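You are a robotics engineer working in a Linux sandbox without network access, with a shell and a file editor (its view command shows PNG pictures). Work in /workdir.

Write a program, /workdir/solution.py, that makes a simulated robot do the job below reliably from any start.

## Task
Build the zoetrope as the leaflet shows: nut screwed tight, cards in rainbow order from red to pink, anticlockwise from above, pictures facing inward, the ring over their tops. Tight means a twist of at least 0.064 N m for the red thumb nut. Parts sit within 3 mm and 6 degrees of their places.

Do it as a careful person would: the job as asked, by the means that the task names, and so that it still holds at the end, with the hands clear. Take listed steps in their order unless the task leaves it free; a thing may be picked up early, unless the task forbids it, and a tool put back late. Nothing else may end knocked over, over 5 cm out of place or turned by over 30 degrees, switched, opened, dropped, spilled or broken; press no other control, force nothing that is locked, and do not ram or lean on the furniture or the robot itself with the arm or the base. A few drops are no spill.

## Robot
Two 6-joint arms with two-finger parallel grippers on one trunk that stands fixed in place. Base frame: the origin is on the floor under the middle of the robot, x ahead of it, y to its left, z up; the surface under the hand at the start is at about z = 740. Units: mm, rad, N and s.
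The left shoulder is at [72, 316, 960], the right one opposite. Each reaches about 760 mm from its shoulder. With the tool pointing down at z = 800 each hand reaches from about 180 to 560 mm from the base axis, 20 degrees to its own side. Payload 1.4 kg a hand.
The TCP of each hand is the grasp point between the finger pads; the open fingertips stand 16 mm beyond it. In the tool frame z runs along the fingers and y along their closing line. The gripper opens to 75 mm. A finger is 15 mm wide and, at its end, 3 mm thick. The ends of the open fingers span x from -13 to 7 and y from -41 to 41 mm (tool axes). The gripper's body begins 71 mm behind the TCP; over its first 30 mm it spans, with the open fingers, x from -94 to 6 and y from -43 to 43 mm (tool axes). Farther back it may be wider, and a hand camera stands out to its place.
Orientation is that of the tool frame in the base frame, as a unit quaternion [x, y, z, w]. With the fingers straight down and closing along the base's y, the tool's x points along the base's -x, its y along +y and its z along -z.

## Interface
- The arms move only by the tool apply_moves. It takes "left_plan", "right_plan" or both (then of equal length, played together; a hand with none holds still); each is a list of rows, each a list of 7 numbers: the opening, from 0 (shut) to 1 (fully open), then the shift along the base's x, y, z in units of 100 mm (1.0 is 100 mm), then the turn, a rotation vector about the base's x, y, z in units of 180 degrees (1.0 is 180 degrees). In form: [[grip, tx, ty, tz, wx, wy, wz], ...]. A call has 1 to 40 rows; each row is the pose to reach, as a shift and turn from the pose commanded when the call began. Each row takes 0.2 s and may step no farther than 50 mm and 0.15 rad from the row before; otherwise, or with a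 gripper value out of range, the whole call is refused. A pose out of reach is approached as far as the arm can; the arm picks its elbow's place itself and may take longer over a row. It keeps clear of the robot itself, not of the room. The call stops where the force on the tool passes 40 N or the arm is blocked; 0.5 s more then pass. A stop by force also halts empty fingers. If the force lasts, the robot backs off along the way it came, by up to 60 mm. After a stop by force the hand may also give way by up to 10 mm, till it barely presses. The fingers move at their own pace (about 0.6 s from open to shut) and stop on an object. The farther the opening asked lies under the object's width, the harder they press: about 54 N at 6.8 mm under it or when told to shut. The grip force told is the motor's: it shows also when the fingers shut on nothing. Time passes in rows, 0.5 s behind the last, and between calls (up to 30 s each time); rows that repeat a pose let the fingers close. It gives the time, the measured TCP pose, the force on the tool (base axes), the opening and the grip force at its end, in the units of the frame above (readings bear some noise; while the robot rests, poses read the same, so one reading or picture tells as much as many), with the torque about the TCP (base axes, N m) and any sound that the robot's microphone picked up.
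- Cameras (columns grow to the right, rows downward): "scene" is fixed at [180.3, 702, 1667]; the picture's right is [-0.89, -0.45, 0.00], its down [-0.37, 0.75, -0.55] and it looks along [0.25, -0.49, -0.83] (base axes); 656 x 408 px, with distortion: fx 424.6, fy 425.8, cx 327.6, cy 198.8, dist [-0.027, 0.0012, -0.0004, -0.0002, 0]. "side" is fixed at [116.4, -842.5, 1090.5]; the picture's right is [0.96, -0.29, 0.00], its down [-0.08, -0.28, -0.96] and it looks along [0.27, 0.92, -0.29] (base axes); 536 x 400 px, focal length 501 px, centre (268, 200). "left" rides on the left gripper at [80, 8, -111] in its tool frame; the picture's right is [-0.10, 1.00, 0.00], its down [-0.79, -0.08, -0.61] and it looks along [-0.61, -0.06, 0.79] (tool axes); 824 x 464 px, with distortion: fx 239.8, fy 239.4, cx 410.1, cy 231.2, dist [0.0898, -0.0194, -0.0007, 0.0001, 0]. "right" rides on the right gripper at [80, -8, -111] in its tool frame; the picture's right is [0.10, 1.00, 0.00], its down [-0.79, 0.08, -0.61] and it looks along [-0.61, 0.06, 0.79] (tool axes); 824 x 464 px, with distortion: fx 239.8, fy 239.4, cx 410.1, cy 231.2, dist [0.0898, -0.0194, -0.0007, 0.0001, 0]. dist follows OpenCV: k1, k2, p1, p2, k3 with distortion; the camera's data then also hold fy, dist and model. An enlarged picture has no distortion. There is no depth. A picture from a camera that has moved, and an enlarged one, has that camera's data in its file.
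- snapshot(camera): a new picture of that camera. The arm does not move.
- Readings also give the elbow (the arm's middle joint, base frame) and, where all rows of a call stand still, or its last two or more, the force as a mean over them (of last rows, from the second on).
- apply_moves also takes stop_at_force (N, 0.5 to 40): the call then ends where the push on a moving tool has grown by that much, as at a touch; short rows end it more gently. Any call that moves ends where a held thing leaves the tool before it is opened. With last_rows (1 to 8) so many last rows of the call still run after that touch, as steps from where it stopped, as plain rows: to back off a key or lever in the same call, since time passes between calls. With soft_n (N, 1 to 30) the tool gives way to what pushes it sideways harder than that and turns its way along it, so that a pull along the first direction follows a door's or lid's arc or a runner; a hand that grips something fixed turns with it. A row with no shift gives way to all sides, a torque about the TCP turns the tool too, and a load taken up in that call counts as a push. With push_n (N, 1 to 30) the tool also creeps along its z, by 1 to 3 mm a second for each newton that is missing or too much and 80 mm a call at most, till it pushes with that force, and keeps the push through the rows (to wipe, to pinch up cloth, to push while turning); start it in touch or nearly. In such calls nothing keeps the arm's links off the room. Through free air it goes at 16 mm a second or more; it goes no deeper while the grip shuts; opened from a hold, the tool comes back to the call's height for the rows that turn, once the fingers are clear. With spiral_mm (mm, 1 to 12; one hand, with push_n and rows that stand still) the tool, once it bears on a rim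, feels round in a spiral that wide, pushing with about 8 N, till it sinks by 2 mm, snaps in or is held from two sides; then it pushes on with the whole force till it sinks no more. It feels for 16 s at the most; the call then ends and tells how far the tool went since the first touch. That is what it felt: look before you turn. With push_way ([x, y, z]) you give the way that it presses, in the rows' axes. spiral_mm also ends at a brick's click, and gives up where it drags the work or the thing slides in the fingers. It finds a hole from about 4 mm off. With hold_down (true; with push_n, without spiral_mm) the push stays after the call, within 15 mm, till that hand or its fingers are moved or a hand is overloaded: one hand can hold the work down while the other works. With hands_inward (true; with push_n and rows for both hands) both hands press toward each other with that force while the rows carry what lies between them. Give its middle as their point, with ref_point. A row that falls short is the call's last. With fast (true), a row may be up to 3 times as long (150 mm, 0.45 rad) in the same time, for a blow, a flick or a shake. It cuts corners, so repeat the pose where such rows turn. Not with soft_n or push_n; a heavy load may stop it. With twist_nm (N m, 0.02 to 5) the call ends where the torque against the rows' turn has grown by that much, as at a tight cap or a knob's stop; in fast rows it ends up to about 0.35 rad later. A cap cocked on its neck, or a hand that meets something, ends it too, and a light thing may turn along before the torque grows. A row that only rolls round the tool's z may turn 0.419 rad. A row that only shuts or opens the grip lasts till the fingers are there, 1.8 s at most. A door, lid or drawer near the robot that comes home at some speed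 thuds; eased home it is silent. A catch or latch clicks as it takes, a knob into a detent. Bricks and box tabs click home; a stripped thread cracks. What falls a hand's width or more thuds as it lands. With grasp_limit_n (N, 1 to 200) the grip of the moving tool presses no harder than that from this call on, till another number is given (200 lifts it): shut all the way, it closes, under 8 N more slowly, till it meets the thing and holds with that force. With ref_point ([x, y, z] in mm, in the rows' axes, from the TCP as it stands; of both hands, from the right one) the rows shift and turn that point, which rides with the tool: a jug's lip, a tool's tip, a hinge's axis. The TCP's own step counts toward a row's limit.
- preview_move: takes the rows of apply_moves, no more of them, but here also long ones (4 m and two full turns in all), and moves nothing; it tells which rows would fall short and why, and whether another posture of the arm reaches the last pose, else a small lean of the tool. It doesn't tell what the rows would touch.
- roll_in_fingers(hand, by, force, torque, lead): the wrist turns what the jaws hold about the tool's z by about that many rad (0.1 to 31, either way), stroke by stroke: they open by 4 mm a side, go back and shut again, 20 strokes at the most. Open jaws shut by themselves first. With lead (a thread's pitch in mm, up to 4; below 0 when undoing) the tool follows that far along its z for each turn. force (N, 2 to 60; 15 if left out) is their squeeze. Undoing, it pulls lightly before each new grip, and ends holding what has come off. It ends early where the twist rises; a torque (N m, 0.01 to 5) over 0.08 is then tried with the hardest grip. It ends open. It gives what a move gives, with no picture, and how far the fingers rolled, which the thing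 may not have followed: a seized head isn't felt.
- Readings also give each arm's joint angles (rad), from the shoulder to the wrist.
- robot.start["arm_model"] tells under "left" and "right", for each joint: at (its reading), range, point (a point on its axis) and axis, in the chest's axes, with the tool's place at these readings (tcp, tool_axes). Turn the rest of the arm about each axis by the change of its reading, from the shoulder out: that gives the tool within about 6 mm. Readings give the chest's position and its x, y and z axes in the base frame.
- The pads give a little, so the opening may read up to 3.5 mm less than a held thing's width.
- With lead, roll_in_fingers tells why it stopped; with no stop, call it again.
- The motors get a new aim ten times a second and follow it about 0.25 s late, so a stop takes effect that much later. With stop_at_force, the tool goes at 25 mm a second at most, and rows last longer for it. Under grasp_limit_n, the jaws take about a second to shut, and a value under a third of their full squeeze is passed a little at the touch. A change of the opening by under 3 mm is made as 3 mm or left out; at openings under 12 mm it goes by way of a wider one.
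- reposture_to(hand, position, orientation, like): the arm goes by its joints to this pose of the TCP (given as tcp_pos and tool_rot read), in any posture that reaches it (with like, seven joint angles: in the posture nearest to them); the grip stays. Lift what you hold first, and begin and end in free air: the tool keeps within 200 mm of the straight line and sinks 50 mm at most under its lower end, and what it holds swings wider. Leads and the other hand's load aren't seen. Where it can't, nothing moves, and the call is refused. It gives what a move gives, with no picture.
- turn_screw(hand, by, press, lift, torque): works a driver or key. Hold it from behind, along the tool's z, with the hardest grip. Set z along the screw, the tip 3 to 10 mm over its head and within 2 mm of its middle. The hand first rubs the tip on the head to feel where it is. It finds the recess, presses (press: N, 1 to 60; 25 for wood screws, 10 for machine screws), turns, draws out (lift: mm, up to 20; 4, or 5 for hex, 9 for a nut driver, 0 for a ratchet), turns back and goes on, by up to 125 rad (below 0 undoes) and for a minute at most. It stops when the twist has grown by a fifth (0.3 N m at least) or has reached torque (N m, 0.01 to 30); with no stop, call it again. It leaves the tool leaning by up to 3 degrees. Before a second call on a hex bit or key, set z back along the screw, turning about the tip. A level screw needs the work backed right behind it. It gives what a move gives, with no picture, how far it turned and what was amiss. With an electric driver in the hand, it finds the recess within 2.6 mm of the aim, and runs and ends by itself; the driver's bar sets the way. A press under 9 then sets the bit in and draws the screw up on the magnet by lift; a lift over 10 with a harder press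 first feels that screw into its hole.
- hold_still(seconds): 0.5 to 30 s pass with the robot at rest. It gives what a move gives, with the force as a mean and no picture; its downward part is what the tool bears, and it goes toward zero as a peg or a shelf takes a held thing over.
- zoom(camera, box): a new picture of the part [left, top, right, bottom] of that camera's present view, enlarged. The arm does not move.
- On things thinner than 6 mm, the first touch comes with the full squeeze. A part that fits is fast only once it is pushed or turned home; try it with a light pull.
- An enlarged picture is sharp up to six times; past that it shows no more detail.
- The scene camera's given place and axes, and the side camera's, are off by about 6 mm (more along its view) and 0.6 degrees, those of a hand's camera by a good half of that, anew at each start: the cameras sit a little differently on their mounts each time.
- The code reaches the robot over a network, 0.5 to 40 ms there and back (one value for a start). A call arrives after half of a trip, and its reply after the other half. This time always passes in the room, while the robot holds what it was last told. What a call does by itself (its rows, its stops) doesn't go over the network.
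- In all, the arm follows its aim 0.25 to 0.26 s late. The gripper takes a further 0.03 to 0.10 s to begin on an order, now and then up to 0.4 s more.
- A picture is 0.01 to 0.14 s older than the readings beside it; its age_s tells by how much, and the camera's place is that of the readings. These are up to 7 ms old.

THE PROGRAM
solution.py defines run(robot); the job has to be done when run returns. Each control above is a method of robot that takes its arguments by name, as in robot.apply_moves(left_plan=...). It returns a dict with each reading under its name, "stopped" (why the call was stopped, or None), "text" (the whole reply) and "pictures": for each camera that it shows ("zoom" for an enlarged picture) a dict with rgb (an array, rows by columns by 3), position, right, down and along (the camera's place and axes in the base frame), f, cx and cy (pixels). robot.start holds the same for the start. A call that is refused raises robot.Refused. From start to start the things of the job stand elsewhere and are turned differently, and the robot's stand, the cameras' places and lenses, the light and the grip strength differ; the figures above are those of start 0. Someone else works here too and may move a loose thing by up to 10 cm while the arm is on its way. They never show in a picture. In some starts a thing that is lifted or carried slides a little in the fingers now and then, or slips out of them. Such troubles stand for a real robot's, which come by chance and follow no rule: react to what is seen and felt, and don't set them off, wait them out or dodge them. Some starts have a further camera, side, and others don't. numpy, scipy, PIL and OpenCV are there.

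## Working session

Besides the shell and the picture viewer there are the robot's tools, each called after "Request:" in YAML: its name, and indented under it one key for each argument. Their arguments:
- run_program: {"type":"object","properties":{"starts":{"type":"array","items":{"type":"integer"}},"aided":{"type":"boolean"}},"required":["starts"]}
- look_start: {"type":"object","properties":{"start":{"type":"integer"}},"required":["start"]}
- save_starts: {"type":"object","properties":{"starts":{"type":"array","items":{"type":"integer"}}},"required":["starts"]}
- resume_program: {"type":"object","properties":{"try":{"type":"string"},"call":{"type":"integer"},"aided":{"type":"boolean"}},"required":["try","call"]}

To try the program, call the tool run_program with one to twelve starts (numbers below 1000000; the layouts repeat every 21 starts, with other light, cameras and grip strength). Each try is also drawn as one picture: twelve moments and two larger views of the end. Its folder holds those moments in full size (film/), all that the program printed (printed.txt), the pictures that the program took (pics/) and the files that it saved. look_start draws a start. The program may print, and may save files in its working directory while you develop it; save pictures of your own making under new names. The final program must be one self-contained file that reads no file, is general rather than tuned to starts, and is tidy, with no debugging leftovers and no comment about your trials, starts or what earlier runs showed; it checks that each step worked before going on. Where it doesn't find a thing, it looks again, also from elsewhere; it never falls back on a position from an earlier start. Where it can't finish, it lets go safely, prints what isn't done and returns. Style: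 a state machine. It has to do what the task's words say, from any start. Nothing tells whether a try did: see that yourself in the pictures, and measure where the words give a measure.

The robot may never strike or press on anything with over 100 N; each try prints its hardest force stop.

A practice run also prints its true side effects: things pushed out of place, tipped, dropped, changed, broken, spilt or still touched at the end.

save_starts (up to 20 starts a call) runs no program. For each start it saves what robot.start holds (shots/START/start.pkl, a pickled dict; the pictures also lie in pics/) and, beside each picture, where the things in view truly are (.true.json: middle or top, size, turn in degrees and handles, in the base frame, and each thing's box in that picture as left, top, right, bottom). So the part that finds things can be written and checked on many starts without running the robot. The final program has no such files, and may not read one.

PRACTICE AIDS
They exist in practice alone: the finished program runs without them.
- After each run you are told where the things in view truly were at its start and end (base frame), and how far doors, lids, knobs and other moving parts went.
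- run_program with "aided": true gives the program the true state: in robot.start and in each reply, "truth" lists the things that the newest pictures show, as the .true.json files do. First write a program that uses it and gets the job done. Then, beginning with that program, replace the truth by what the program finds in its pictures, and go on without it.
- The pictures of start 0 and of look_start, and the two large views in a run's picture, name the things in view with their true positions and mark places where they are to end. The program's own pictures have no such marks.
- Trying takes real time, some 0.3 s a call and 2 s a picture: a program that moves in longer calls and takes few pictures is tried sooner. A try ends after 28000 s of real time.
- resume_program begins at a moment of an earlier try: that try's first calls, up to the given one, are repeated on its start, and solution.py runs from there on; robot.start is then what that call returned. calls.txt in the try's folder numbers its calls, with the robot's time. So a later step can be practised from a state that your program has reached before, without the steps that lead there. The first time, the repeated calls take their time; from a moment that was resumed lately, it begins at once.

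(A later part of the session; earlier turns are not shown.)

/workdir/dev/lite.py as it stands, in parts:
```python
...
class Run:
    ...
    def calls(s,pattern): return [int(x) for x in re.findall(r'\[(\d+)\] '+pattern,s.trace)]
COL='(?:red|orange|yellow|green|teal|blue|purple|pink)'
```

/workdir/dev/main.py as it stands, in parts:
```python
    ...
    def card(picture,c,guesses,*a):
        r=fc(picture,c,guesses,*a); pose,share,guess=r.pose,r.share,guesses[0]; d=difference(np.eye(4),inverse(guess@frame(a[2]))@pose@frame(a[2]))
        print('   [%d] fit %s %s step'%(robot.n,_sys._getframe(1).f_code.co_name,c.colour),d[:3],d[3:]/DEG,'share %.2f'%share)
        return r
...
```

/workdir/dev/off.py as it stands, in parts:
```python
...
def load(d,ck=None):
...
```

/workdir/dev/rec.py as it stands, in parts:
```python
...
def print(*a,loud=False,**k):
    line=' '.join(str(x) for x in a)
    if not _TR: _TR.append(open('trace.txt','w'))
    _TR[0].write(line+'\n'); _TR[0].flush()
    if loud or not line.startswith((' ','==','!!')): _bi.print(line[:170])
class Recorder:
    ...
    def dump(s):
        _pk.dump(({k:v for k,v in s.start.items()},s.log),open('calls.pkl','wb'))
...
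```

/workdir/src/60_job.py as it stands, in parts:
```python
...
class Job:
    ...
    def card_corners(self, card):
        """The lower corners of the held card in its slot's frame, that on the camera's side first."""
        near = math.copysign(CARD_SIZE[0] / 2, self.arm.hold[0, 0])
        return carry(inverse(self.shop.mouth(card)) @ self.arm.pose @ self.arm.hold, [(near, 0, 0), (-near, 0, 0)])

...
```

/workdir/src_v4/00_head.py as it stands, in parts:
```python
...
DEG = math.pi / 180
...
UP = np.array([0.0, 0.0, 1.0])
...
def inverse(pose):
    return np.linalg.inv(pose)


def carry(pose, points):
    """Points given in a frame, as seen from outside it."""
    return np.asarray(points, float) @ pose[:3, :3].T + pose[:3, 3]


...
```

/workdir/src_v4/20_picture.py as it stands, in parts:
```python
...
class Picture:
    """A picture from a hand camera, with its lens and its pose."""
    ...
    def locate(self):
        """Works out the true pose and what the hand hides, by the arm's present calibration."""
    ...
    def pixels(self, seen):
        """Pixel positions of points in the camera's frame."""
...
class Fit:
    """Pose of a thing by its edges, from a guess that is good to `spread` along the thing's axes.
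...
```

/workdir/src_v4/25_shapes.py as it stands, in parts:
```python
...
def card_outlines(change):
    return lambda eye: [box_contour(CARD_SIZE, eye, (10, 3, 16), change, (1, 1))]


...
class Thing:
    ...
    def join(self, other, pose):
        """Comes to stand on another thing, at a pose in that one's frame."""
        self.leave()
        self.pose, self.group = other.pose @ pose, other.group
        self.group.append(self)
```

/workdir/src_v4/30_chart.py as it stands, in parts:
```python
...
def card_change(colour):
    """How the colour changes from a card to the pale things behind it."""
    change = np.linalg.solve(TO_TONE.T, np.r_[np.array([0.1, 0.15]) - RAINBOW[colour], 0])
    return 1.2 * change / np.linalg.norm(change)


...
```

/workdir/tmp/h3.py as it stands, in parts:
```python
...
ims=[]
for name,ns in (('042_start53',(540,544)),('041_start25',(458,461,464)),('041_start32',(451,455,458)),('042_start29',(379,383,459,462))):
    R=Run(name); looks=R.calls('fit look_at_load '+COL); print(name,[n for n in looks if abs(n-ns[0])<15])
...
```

View /workdir/tmp/m.png

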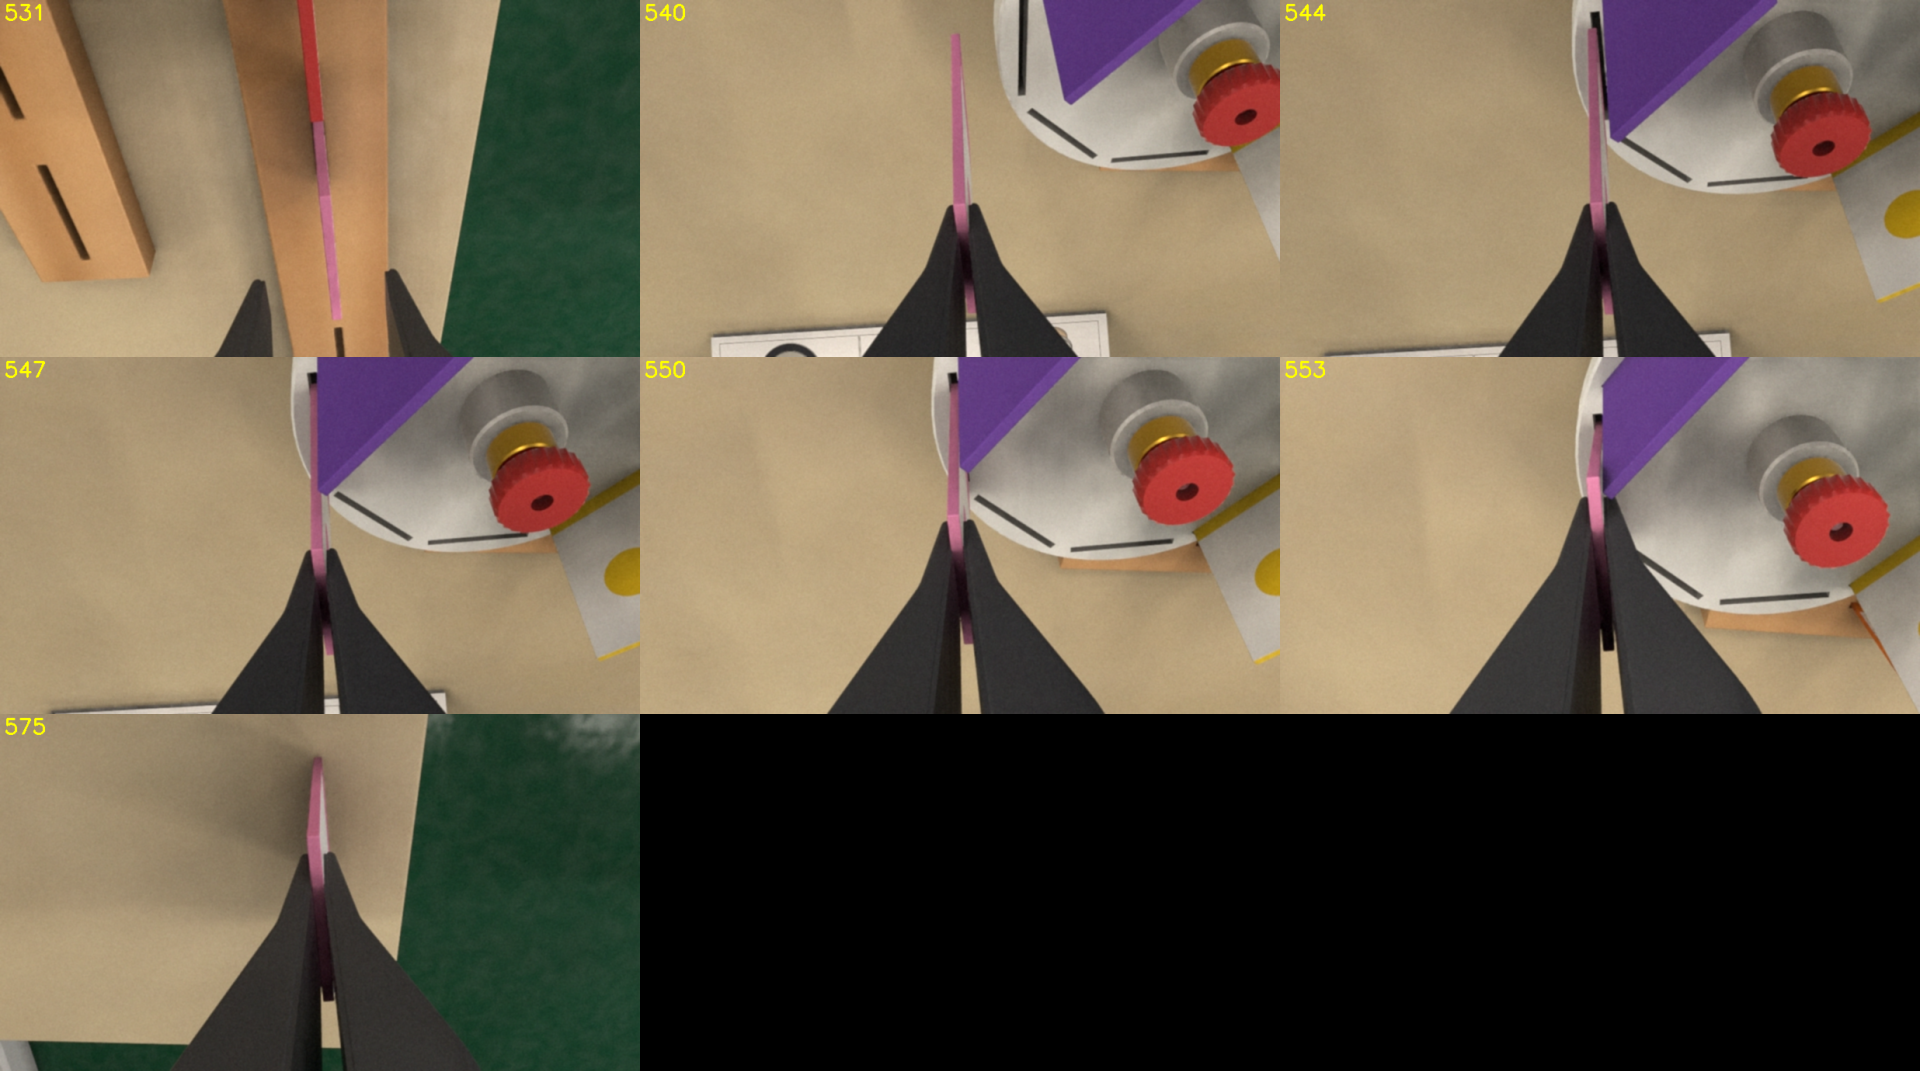

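```bash
cd /workdir; sed -i "s/('042_start29',(379,383,459,462))/('042_start29',(379,383)),('042_start29',(459,462))/; s/(451,455,458)/(452,455,458)/; s/(458,461,464)/(457,461,464)/" tmp/h3.py; python3 tmp/h3.py
```

```text
042_start53 [540, 544, 547, 550, 553]
540 1 [[-23.0, 0.0, 0.0], [-23.0, 0.0, 85.0], [23.0, 0.0, 85.0]] [[405.5, 43.3], [410.4, 261.9], [429.7, 413.3]]
544 1 [[-23.0, 0.0, 0.0], [-23.0, 0.0, 85.0], [23.0, 0.0, 85.0]] [[401.5, 35.7], [406.4, 260.1], [428.9, 436.9]]
041_start25 [457, 461, 464, 467, 470]
457 1 [[-23.0, 0.0, 0.0], [-23.0, 0.0, 85.0]] [[401.2, 47.2], [407.9, 331.0]]
461 1 [[-23.0, 0.0, 0.0], [-23.0, 0.0, 85.0]] [[401.7, 39.9], [413.0, 353.8]]
464 1 [[-23.0, 0.0, 0.0], [-23.0, 0.0, 85.0], [23.0, 0.0, 85.0]] [[400.6, 44.7], [405.9, 319.6], [424.0, 413.4]]
041_start32 [439, 443, 446, 449, 452, 455, 458]
452 1 [[23.0, 0.0, 0.0], [23.0, 0.0, 85.0]] [[399.1, 42.5], [405.7, 326.4]]
455 1 [[23.0, 0.0, 0.0], [23.0, 0.0, 85.0]] [[397.7, 39.4], [404.2, 325.8]]
458 1 [[23.0, 0.0, 0.0], [23.0, 0.0, 85.0]] [[398.2, 39.3], [404.7, 308.8]]
042_start29 [379, 383, 386, 389, 392]
379 1 [[23.0, 0.0, 0.0], [23.0, 0.0, 85.0], [-23.0, 0.0, 85.0]] [[394.5, 42.6], [410.1, 324.4], [429.1, 432.3]]
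383 1 [[23.0, 0.0, 0.0], [23.0, 0.0, 85.0], [-23.0, 0.0, 85.0]] [[397.0, 37.0], [410.6, 314.2], [426.9, 411.7]]
042_start29 [449, 453, 456, 459, 462, 465, 468]
459 1 [[23.0, 0.0, 0.0], [23.0, 0.0, 85.0], [-23.0, 0.0, 85.0]] [[404.4, 32.1], [400.8, 202.5], [426.5, 410.4]]
462 1 [[23.0, 0.0, 0.0], [23.0, 0.0, 85.0], [-23.0, 0.0, 85.0]] [[404.6, 14.7], [402.3, 191.5], [429.6, 408.5]]
```

View /workdir/tmp/m.png

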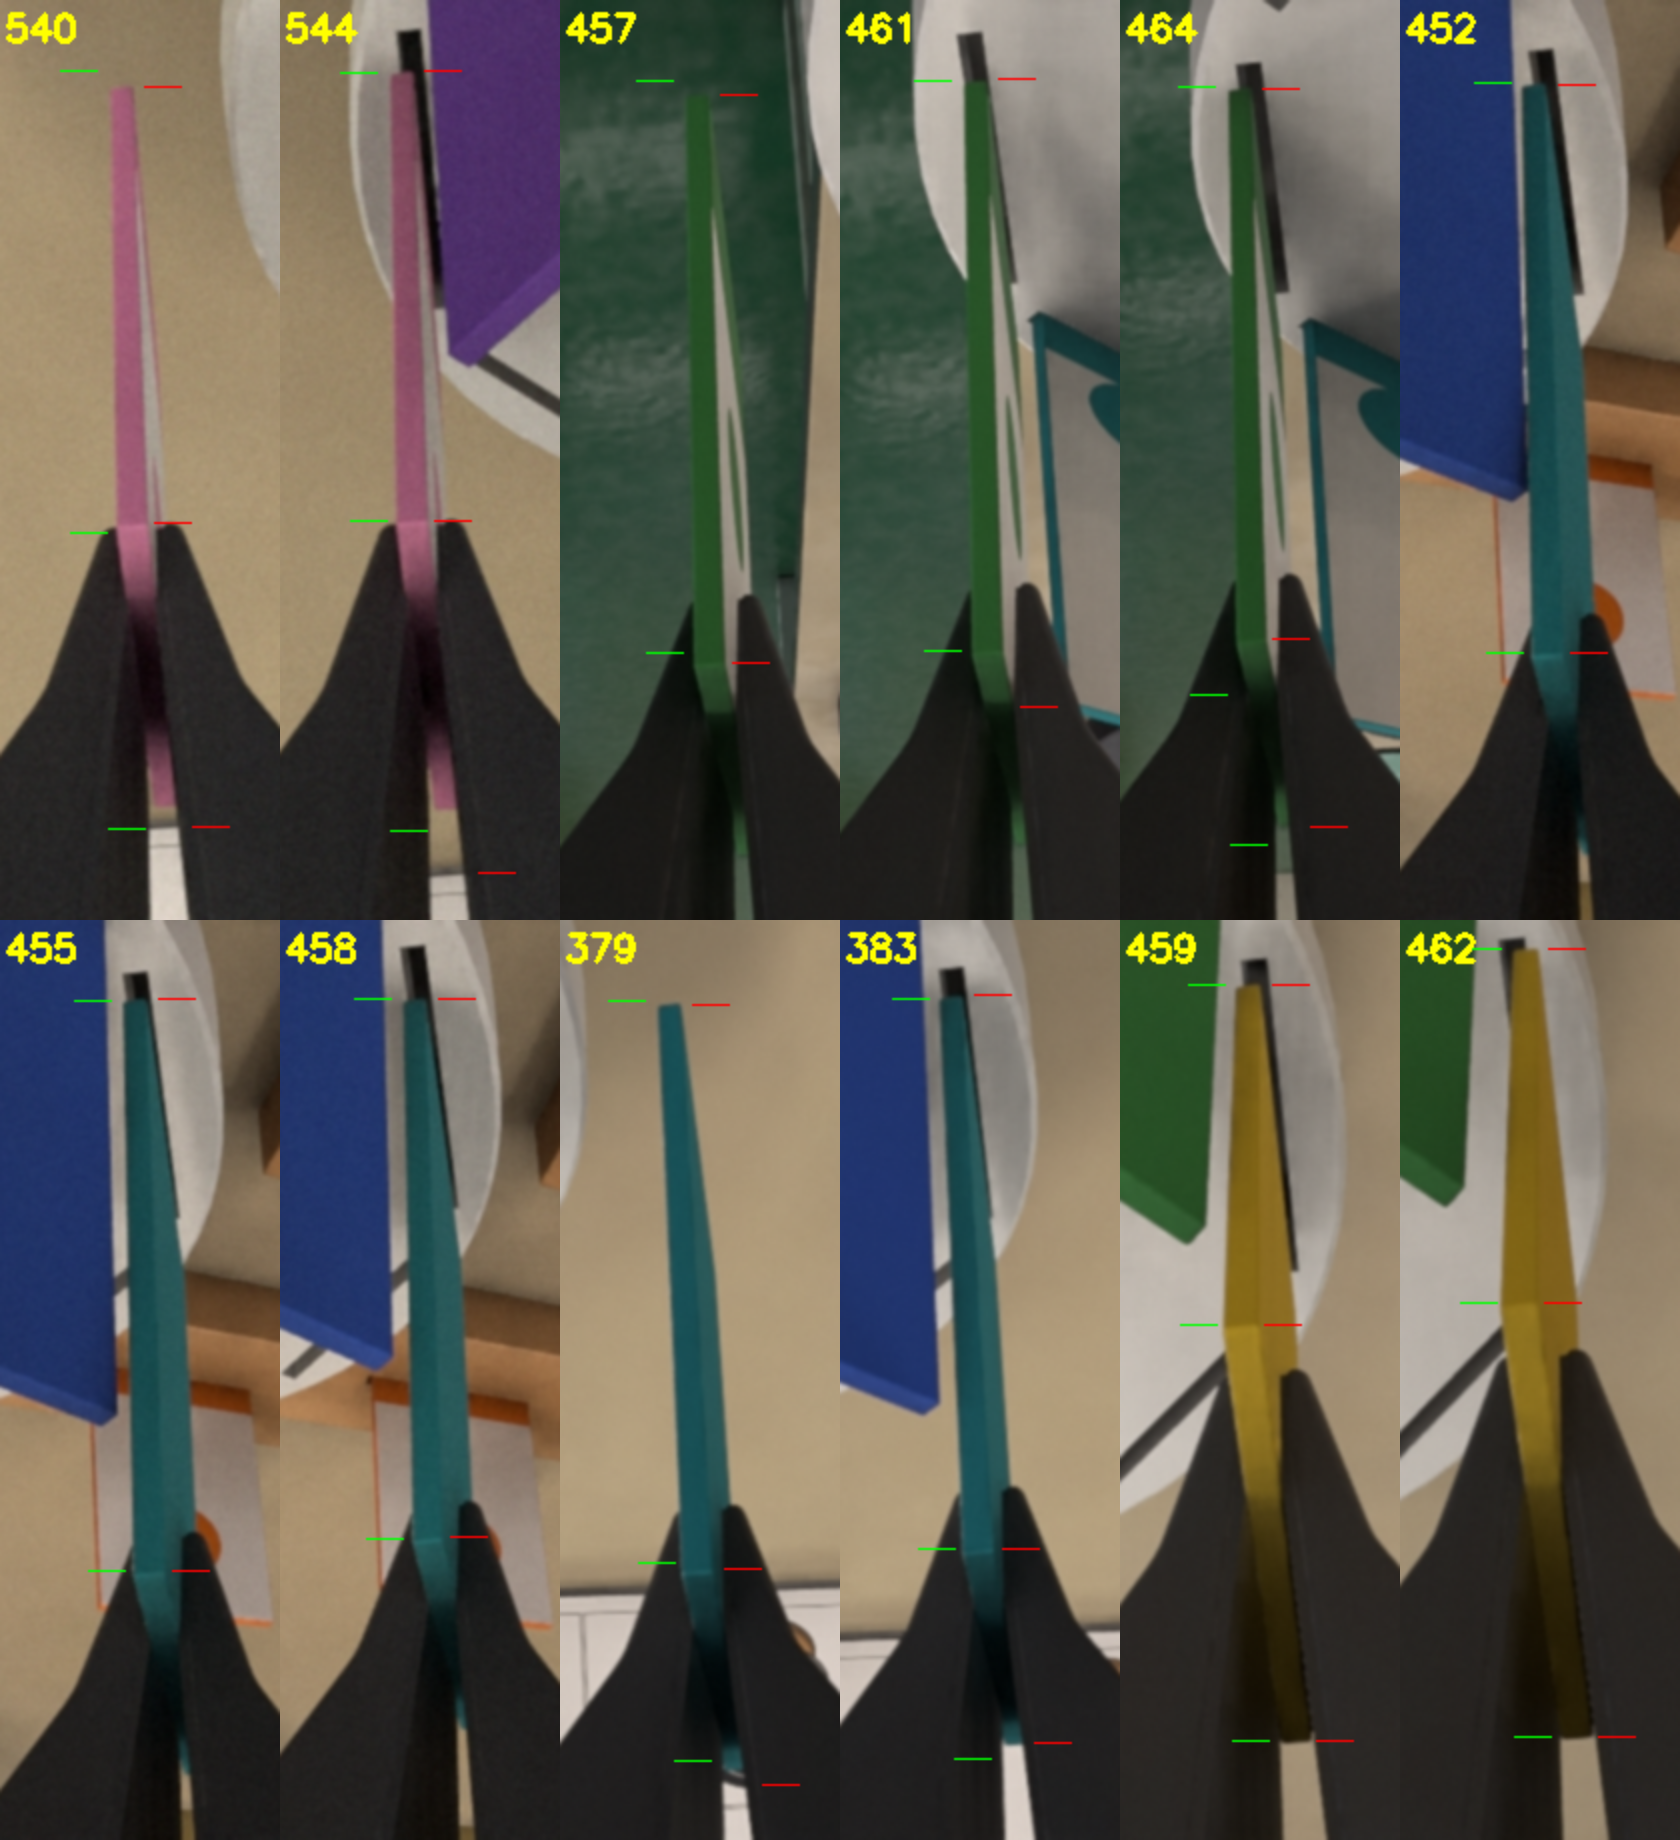

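```bash
cd /workdir; cat > tmp/h4.py <<'E'
"""dataset of held-card looks"""
import sys; sys.path.insert(0,'/workdir/dev')
from lite import *
out=[]
for name in sys.argv[1:]:
    R=Run(name); looks=R.calls('fit look_at_load '+COL)
    picks=R.calls('fit standing_card '+COL)
    cks=[int(x) for x in re.findall(r'checkpoint (\d+) t=\d+ next: insert_card',R.trace)]
    ends=[int(x) for x in re.findall(r'(?:checkpoint|TROUBLE at call) (\d+)',R.trace)]
    seen=set()
    for ck in cks:
        job=R.job(ck+1); arm=[a for a in job.shop.arms if a.load][0]; card=arm.load
        if card.colour in seen: continue
        seen.add(card.colour); end=min([e for e in ends if e>ck]+[9999])
        entries=[n for n in R.calls('enter_slot') if ck<n<=end]
        ps=[]
        for n in [n for n in looks if ck<n<=end][:8]:
            p=R.pic(n,job); name_,kw,rep=R.log[n-1]
            ps.append(dict(n=n,file=R.files[n],data=dict(rep['pictures']['zoom']),cam=arm.camera_in_tool(),opening=p.opening,touched=any(e<n for e in entries)))
        out.append(dict(run=name,colour=card.colour,hold=arm.hold.copy(),pics=ps))
    print(name,len(out),flush=True)
pickle.dump(out,open('tmp/held2.pkl','wb'))
E
python3 tmp/h4.py 041_start25 041_start32 041_start38 041_start23 042_start53 042_start59 042_start44 042_start29
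cat > tmp/h5.py <<'E'
import sys; sys.path.insert(0,'/workdir/dev')
from off import *
import off
class A:
    def __init__(s,cam): s.cam=cam; s.load=None; s.hold=None
    def camera_in_tool(s): return s.cam
    def tool(s,j): return np.eye(4)
def pic(d):
    data=dict(d['data']); data['rgb']=cv2.imread(d['file'])[...,::-1]
    p=Picture(data); p.arm=A(d['cam']); p.joints=None; p.opening=d['opening']; p.locate(); return p
D=pickle.load(open('/workdir/tmp/held2.pkl','rb'))
def angle(p,px):
    ray=p.pose[:3,:3]@np.r_[(px-p.centre)/p.focal,1]; return math.atan2(-ray[0],ray[2])/DEG
if __name__=='__main__':
  for c in D:
    hold=c['hold']; tilt=math.acos(-hold[2,2])/DEG; print(c['run'],c['colour'],'tilt %.0f'%tilt)
    rows=[]
    for d in c['pics']:
        p=pic(d); ch=card_change(c['colour'])
        pose=Fit(p,hold,card_outlines(ch),(1e-3,0.4,1e-3,0.01,1e-5,0.003),5,0.005,pivot=71*UP).pose
        sg=card_corners(p,pose,ch); ex=p.pixels(carry(inverse(p.pose)@pose,sg.points)); r=[np.nan]*3
        for pt,t,e in zip(sg.points,sg.targets,ex): r[0 if pt[2]==0 else 1 if pt[0]==sg.points[0,0] else 2]=angle(p,t)-angle(p,e)
        rows.append('%d%s %5.2f %5.2f %5.2f'%(d['n'],'*' if d['touched'] else ' ',*r))
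    print('    '+' | '.join(rows[:6]))
E
python3 tmp/h5.py | cut -c1-170
```

```text
041_start25 8
041_start32 16
041_start38 24
041_start23 25
042_start53 31
042_start59 39
042_start44 47
042_start29 55
041_start25 blue tilt 12
    355  -0.35 -0.60 -0.44 | 359  -0.38 -0.60 -0.45 | 362  -0.41 -0.60  0.00 | 365  -0.47 -0.61 -0.45 | 368  -0.50 -0.61 -0.45 | 371  -0.47 -0.60 -0.45
041_start25 teal tilt 0
    423   0.13 -0.04 -0.04 | 427  -0.02 -0.05 -0.04 | 430  -0.01 -0.04 -0.04
041_start25 green tilt 24
    457   0.49  0.45   nan | 461   0.47  0.41   nan | 464   0.58  0.44   nan | 467   0.57  0.41   nan | 470   0.54  0.42   nan | 473   0.55  0.41   nan
041_start25 yellow tilt 0
    502  -0.54 -0.76 -0.48 | 506  -0.59 -0.75 -0.47Traceback (most recent call last):
  File "/workdir/tmp/h5.py", line 16, in <module>
    hold=c['hold']; tilt=math.acos(-hold[2,2])/DEG; print(c['run'],c['colour'],'tilt %.0f'%tilt)
                         ~~~~~~~~~^^^^^^^^^^^^
ValueError: math domain error
```

```bash
cd /workdir; sed -i 's/math.acos(-hold\[2,2\])/math.acos(min(1,-hold[2,2]))/' tmp/h5.py; python3 tmp/h5.py | cut -c1-170 | paste - - | sed 's/04[12]_start//; s/  */ /g' | cut -c1-175
```

```text
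25 blue tilt 12	 355 -0.35 -0.60 -0.44 | 359 -0.38 -0.60 -0.45 | 362 -0.41 -0.60 0.00 | 365 -0.47 -0.61 -0.45 | 368 -0.50 -0.61 -0.45 | 371 -0.47 -0.60 -0.45
25 teal tilt 0	 423 0.13 -0.04 -0.04 | 427 -0.02 -0.05 -0.04 | 430 -0.01 -0.04 -0.04
25 green tilt 24	 457 0.49 0.45 nan | 461 0.47 0.41 nan | 464 0.58 0.44 nan | 467 0.57 0.41 nan | 470 0.54 0.42 nan | 473 0.55 0.41 nan
25 yellow tilt 0	 502 -0.54 -0.76 -0.48 | 506 -0.59 -0.75 -0.47
25 purple tilt 0	 551 0.10 -0.28 -0.50 | 555 -0.02 -0.26 -0.50 | 558 -0.02 -0.26 -0.49 | 561 -0.01 -0.26 -0.49
25 pink tilt 0	 589 -0.06 -0.07 -0.12 | 593 -0.19 -0.04 -0.12 | 596 -0.19 -0.04 -0.12 | 599 -0.20 -0.04 -0.12 | 606* -0.08 -0.04 -0.12 | 610* -0.21 -0.04 -0.12
25 red tilt 0	 637 -0.32 -0.44 -0.36 | 641 -0.28 -0.46 -0.35 | 644 -0.28 -0.44 -0.35
25 orange tilt 0	 669 0.09 0.26 0.05 | 673 0.18 0.27 0.05 | 676 0.02 0.27 0.05
32 blue tilt 0	 390 -0.46 -0.60 -0.45 | 394 -0.43 -0.62 -0.45
32 teal tilt 24	 422 -0.34 -0.97 -0.72 | 426 -0.35 -0.98 -2.15 | 429 -0.46 -0.95 -0.72 | 432 -0.36 -0.95 -0.74 | 439* -0.34 -0.96 -0.50 | 443* -0.46 -0.95 -0.72
32 green tilt 0	 484 0.44 0.64 0.51 | 488 0.35 0.63 0.51 | 491 0.29 0.62 0.52 | 494 0.36 0.62 0.51
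32 yellow tilt 12	 519 0.34 0.09 0.07 | 523 0.22 0.10 0.08 | 526 0.22 0.10 0.06 | 529 0.25 0.11 0.08
32 purple tilt 0	 555 0.07 0.48 0.36 | 559 -1.58 0.49 0.35 | 562 0.11 0.51 0.35
32 pink tilt 12	 585 0.09 -0.47 -0.53 | 589 0.03 -0.44 -0.51 | 592 -0.02 -0.44 -0.53 | 595 -0.04 -0.44 -0.51 | 598 0.00 -0.45 -0.52 | 601 -0.05 -0.44 -0.52
32 red tilt 12	 626 0.08 -0.26 -0.21 | 630 -0.93 -0.24 -0.20 | 633 0.08 -0.25 -0.20 | 636 -0.08 -0.27 -0.20 | 639 -0.06 -0.25 -0.20
32 orange tilt 12	 681 1.21 0.89 nan | 685 1.13 0.90 nan | 688 1.20 0.90 nan | 691 1.10 0.88 nan | 694 1.11 0.88 nan
38 blue tilt 12	 320 0.22 -0.01 -0.06 | 324 0.29 -0.04 -0.06 | 327 0.21 -0.04 -0.06
38 teal tilt 24	 353 0.04 -0.23 nan | 357 -0.05 -0.23 nan | 360 0.01 -0.23 nan | 363 -0.03 -0.23 -0.11 | 366 0.06 -0.23 nan | 369 0.02 -0.23 nan
38 green tilt 0	 399 0.11 0.30 0.15 | 403 0.03 0.30 0.16
38 yellow tilt 0	 427 -0.29 -0.19 -0.25 | 431 -0.39 -0.19 -0.26 | 434 -0.30 -0.19 -0.25 | 437 -0.27 -0.19 -0.25 | 440 -0.39 -0.19 -0.26
38 purple tilt 0	 467 0.14 -0.21 -0.39 | 471 0.07 -0.18 -0.39 | 474 0.07 -0.20 -0.40
38 pink tilt 12	 497 0.84 0.58 0.60 | 501 0.68 0.57 0.46 | 504 0.71 0.58 0.46 | 507 0.71 0.57 0.63 | 510 0.82 0.58 0.46 | 513 -0.94 0.57 0.90
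38 red tilt 12	 551 -0.09 -0.13 -0.17 | 555 -0.18 -0.12 -0.21 | 558 -0.19 -0.11 -0.21 | 561 -0.19 -0.11 -0.21 | 564 -0.16 -0.11 -0.21 | 567 -0.16 -0.08 -0.21
38 orange tilt 12	 596 -0.13 0.02 0.04 | 600 -0.22 0.03 0.04 | 603 -0.15 0.02 0.06 | 606 -0.15 0.03 0.05
23 blue tilt 0	 404 0.24 0.37 0.32 | 408 0.18 0.37 0.34 | 411 0.16 0.37 0.34 | 418* 0.44 0.28 0.39 | 422* 0.40 0.29 0.38 | 425* 0.36 0.29 0.38
53 blue tilt 0	 360 -0.63 -0.22 -0.26 | 364 -0.60 -0.21 -0.24
53 teal tilt 12	 389 0.31 -0.63 -0.65 | 393 0.25 -0.61 -0.66 | 396 0.13 -0.63 -0.66
53 green tilt 0	 424 0.01 -1.58 -1.42 | 428 -0.11 -1.58 -1.41 | 431 0.04 -1.57 -1.41 | 434 0.04 -1.58 -1.41 | 437 -0.08 -1.58 -1.41
53 yellow tilt 12	 460 0.55 0.61 0.43 | 464 0.46 0.62 0.43 | 467 0.49 0.62 0.44 | 470 0.48 0.61 0.43 | 473 0.64 0.60 0.43 | 476 0.49 0.61 0.43
53 purple tilt 0	 501 -0.43 -0.86 -1.15 | 505 -0.40 -0.84 -1.13 | 508 -0.57 -0.83 -1.13 | 511 -0.59 -0.86 -1.14 | 514 -0.58 -0.86 -1.14 | 517 -0.57 -0.86 -1.14
53 pink tilt 12	 540 0.55 -0.38 -0.09 | 544 0.50 -0.38 1.73 | 547 0.40 -0.38 -1.00 | 550 nan -0.97 0.58 | 553 nan -2.29 2.87
59 blue tilt 12	 377 0.48 0.68 0.49 | 381 0.32 0.67 0.49 | 384 0.34 0.67 0.49
59 teal tilt 0	 407 0.08 0.30 0.16 | 411 0.10 0.29 0.16 | 414 0.06 0.30 0.15 | 417 -0.06 0.30 0.15 | 420 -0.05 0.30 0.16 | 423 0.03 0.29 0.15
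59 green tilt 24	 449 0.02 -0.60 nan | 453 0.10 2.66 -0.42 | 456 0.08 -0.56 -0.44 | 459 0.07 -0.56 nan | 462 -0.00 -0.54 -0.43 | 465 0.01 -0.55 -2.27
59 yellow tilt 0	 488 0.23 0.53 0.47 | 492 0.11 0.54 0.45 | 495 0.11 0.54 0.45 | 498 0.11 0.54 0.46 | 501 0.09 0.54 0.47
59 purple tilt 0	 539 0.41 0.78 0.64 | 543 0.33 0.79 0.64 | 546 0.43 0.78 0.63 | 549 0.38 0.78 0.63 | 552 0.31 0.77 0.63 | 555 0.29 0.80 0.64
59 pink tilt 0	 607 -0.26 -0.02 0.05 | 611 -0.25 -0.01 0.08 | 614 -0.30 -0.01 0.08 | 617 -0.39 -0.00 0.07 | 620 -0.38 -0.01 0.07
59 red tilt 0	 643 -0.11 0.16 0.10 | 647 -0.04 0.17 0.11 | 650 -0.03 0.17 0.11 | 653 -0.01 0.17 0.10
59 orange tilt 0	 680 -0.59 -0.82 -0.74 | 684 -0.51 -0.81 -0.73 | 687 -0.50 -0.82 -0.74 | 690 -0.52 -0.80 -0.74 | 693 nan -0.81 -0.74 | 696 nan -0.80 -0.74
44 blue tilt 0	 345 -0.58 -1.67 -1.57 | 349 -0.58 -1.68 -1.58 | 352 -0.68 -1.68 -1.59 | 355 -0.68 -1.67 -1.58
44 teal tilt 0	 381 -0.39 -1.66 -1.74 | 385 -0.43 -1.68 -1.75 | 388 -0.43 -1.68 -1.75 | 391 -0.46 -1.68 -1.75 | 394 -0.47 -1.68 -1.75
44 green tilt 24	 420 -0.25 -1.61 -1.29 | 424 -0.29 -1.65 -1.29 | 427 -0.28 -1.66 -1.29 | 430 -0.31 -1.66 -1.29
44 yellow tilt 0	 452 0.40 0.57 0.52 | 456 0.32 0.55 0.51 | 459 0.29 0.56 0.52
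44 purple tilt 12	 489 0.07 0.06 0.22 | 493 0.10 0.05 0.21 | 496 0.01 0.06 0.68 | 499 0.02 0.05 0.23 | 502 0.06 0.06 0.22 | 505 0.05 0.05 0.63
44 pink tilt 0	 545 -0.09 -0.12 -0.05 | 549 -0.11 -0.16 -0.06 | 552 -0.13 -0.16 -0.06 | 555 -0.19 -0.17 -0.06 | 558 -0.18 -0.16 -0.07 | 561 -0.15 -0.17 -0.07
44 red tilt 0	 588 0.22 0.29 0.18 | 592 0.10 0.28 0.18
44 orange tilt 0	 614 0.41 0.58 0.40 | 618 0.31 0.58 0.39
29 blue tilt 0	 334 0.03 -0.09 -0.03 | 338 0.02 -0.10 -0.02 | 341 -0.02 -0.10 -0.02 | 344 0.04 -0.09 -0.02 | 347 0.04 -0.10 -0.02 | 350 -0.01 -0.09 -0.03
29 teal tilt 24	 379 0.16 0.27 1.04 | 383 0.02 0.23 0.29 | 386 0.07 0.23 0.30 | 389 0.17 0.22 0.30 | 392 0.12 0.24 0.30
29 green tilt 0	 420 -0.09 -0.00 -0.17 | 424 -0.15 -0.01 -0.17
29 yellow tilt 0	 449 -0.08 -0.04 -0.12 | 453 -0.16 -0.04 -0.13 | 456 -0.14 -0.03 -0.13 | 459 -0.15 -0.04 -0.13 | 462 -0.10 -0.03 -0.11 | 465 -0.07 -0.03 -0.12
29 purple tilt 0	 494 -0.15 -0.28 -0.31 | 498 -0.14 -0.29 -0.31 | 501 -0.14 -0.29 -0.31
29 pink tilt 0	 524 0.14 0.02 -0.08 | 528 0.18 0.02 -0.07 | 531 0.04 0.02 -0.07 | 534 0.01 0.01 -0.08 | 537 0.07 0.02 -0.08 | 540 0.01 0.01 -0.08
29 red tilt 0	 565 -0.17 -0.82 -0.93 | 569 -0.27 -0.81 -0.94 | 572 -0.16 -0.81 -0.94 | 575 -0.30 -0.82 -0.94 | 578 -0.28 -0.81 -0.93 | 581 -0.17 -0.81 -0.93
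29 orange tilt 24	 621 0.17 -0.05 -0.07 | 625 0.05 -0.05 -0.08 | 628 0.02 -0.05 -0.07 | 631 0.07 -0.06 -0.07 | 634 0.11 -0.05 -0.08 | 637 0.08 -0.02 -0.08
```

```bash
cd /workdir; grep -B12 -A14 "passed its limit" runs/042_start44/trace.txt | head -60 | cut -c1-150; grep -B12 -A22 "cannot reach along" runs/042_start59/trace.txt | cut -c1-150
```

```text
   [463] fit look turntable step [-0.36  1.48  1.1 ] [-0.01  0.08 -0.  ] share 1.00 at [364.1   35.95 793.1 ]
   [463] fit slots share 1.00 at [364.41  35.71 792.79] yaw -44.2
  [463] card_corners -> [ 22.33  -0.17 -10.6  -23.66  -0.38  -9.69] lag [ 0.87  1.16 -0.81]
  [463] enter_slot -> True lag [ 0.87  1.16 -0.81]
  [464] card_corners -> [ 22.05  -0.01 -18.69 -23.94  -0.31 -18.25] lag [ 0.19 -0.07  1.51]
== checkpoint 467 t=617 next: check_part (cpu 1)
   [468] fit look turntable step [ 0.11 -0.81  2.14] [ 0.03 -0.04  0.  ] share 0.94 at [363.66  35.28 794.14]
   [468] fit slots share 0.98 at [363.9   35.09 793.79] yaw -43.8
   [469] fit standing_card yellow step [-0.35 -0.26 -0.97] [-1.58 -0.25 -0.24] share 0.97
  [469] take_in -> True lag [ 0.24  0.75 -1.88]
== checkpoint 469 t=617 next: take_card (cpu 0)
 [469 t=617] pick(left purple card tilt12 lean3)
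   [call 471] STOPPED stopped in row 2 (left hand): the force on the tool passed its limit at 40 N (the readings are from after the stop); the command
!! TROUBLE at call 471
take_card: the left arm was stopped: stopped in row 2 (left hand): the force on the tool passed its limit at 40 N (the readings are from after the sto
== checkpoint 471 t=623 next: take_card (cpu 0)
 [471 t=623] pick(left purple card tilt12 lean3)
   [476] fit look rack step [-1.03 -0.54  1.21] [-0.02 -0.08 -0.28] share 0.86 at [561.44 396.81 741.21]
   [477] fit standing_card purple step [ 0.26  0.35 -0.76] [-3.45  0.06  0.43] share 0.82
   [479] fit look rack step [1.92 0.62 0.8 ] [-0.05 -0.08 -0.08] share 0.86 at [560.73 398.7  740.8 ]
   [480] fit standing_card purple step [-0.99 -0.13  0.4 ] [-4.   -0.07  0.37] share 0.88
== checkpoint 487 t=641 next: insert_card (cpu 1)
   [489] fit look_at_load purple step [-0.53 -0.1   1.02] [ 0.09 -0.33  0.01] share 0.97
   [490] fit look turntable step [ 1.81 -1.33  2.03] [ 0.2  -0.08 -0.  ] share 1.00 at [364.18  33.   794.03]
   [490] fit slots share 1.00 at [364.89  33.08 793.25] yaw -44.0
 [491 t=650] aim_card(purple card, 0)
   [493] fit look_at_load purple step [-0.   -0.09  0.  ] [ 0.14 -0.01  0.01] share 1.00
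   [494] fit look turntable step [-1.07  0.42  0.81] [0.29 0.07 0.  ] share 1.00 at [364.51  34.45 792.81]
   [494] fit slots share 1.00 at [364.91  34.71 792.34] yaw -43.9
  [757] hover -> None lag [-0.76 -2.22  0.53]
  [759] touch_down -> None lag [-7.41 -6.58  2.74]
   [760] fit look nut step [-1.7   1.78  0.67] [-0.1  -0.04 -0.  ] share 0.66 at [407.12  97.23 845.17]
   [761] fit ring_miss ring step [-0.38 -0.28  0.93] [ 0.64 -0.3   0.  ] share 0.95 at [402.15  92.68 879.3 ]
   [761] fit ring_miss nut step [-7.39  4.1  -0.  ] [0. 0. 0.] share 0.42 at [400.18  92.41 855.09]
  [761] ring_miss -> [1.97 0.27 9.93] lag [-7.41 -6.58  2.74]
 [762 t=959] hover(-0.2, 144.9, [0. 0.])
   [763] fit look_at_load ring step [0.03 0.14 0.78] [ 0.72 -0.28  0.  ] share 0.94 at [413.07 103.29 891.3 ]
   [764] fit look nut step [1.73 0.61 0.04] [ 0.08  0.01 -0.  ] share 0.66 at [407.53  99.03 844.54]
   [768] fit look_at_load ring step [ 0.   -0.02 -0.  ] [-0.03  0.06  0.  ] share 0.94 at [405.39  98.1  882.57]
   [769] fit look nut step [-0.38  0.56  0.41] [ 0.06  0.01 -0.  ] share 0.73 at [406.73  98.99 844.91]
!! TROUBLE at call 769
fit_ring: the right arm cannot reach along its way
== checkpoint 771 t=964 next: fit_ring (cpu 0)
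 [774 t=969] hover(-0.54, 144.9, [0. 0.])
   [775] fit look_at_load ring step [-0.03  0.02 -0.02] [ 0.04 -0.02  0.  ] share 0.97 at [395.21  86.7  895.3 ]
   [776] fit look nut step [ 1.04 -1.42 -0.18] [ 0.06  0.05 -0.  ] share 0.75 at [408.35  99.32 844.32]
   [780] fit look_at_load ring step [-0.01 -0.    0.04] [-0.04 -0.05  0.  ] share 0.86 at [409.62  98.77 885.67]
   [781] fit look nut step [-1.38 -0.91  0.03] [-0.05 -0.    0.  ] share 0.67 at [408.43  97.65 844.53]
   [785] fit look_at_load ring step [-0.   -0.01 -0.01] [0.04 0.08 0.  ] share 0.97 at [407.89  96.26 883.41]
   [786] fit look nut step [-0.08 -1.05  0.65] [-0.06 -0.03  0.  ] share 0.70 at [409.42  97.08 845.15]
   [790] fit look_at_load ring step [-0.01 -0.    0.02] [0.   0.01 0.  ] share 0.96 at [407.21  96.   882.26]
   [791] fit look nut step [ 0.09 -0.27 -0.34] [0.05 0.   0.  ] share 0.72 at [409.83  97.05 844.16]
   [795] fit look_at_load ring step [-0.    0.03 -0.01] [-0.02 -0.05  0.  ] share 0.89 at [410.65  97.19 885.76]
   [796] fit look nut step [-0.54  1.03  0.16] [-0.05  0.02 -0.  ] share 0.59 at [408.59  97.05 844.66]
  [798] hover -> None lag [-0.57  1.73  0.09]
  [805] touch_down -> None lag [-0.46  1.88  2.99]
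   [806] fit look nut step [-0.17  2.43  0.56] [-0.07 -0.   -0.  ] share 0.67 at [406.4   97.9  845.06]
   [807] fit ring_miss ring step [-0.26 -0.52  0.17] [ 0.01 -0.02 -0.  ] share 0.98 at [408.62  97.18 866.57]
   [807] fit ring_miss nut step [ 1.89 -2.3   0.  ] [-0. -0.  0.] share 0.80 at [409.3   98.58 842.38]
  [807] ring_miss -> [-0.68 -1.39 -2.69] lag [-0.46  1.88  2.99]
   [810] fit look nut step [-0.13  0.69  1.37] [-0.1 -0.  -0. ] share 0.61 at [405.84  98.03 845.87]
   [811] fit ring_miss ring step [ 0.12 -0.48  0.18] [ 0.02 -0.06  0.  ] share 0.97 at [408.58  98.2  866.75]
   [811] fit ring_miss nut step [ 2.43 -2.75  0.  ] [-0. -0. -0.] share 0.80 at [409.39  99.   842.55]
  [811] ring_miss -> [-0.8  -0.8  -3.32] lag [-1.35  1.6   3.35]
```

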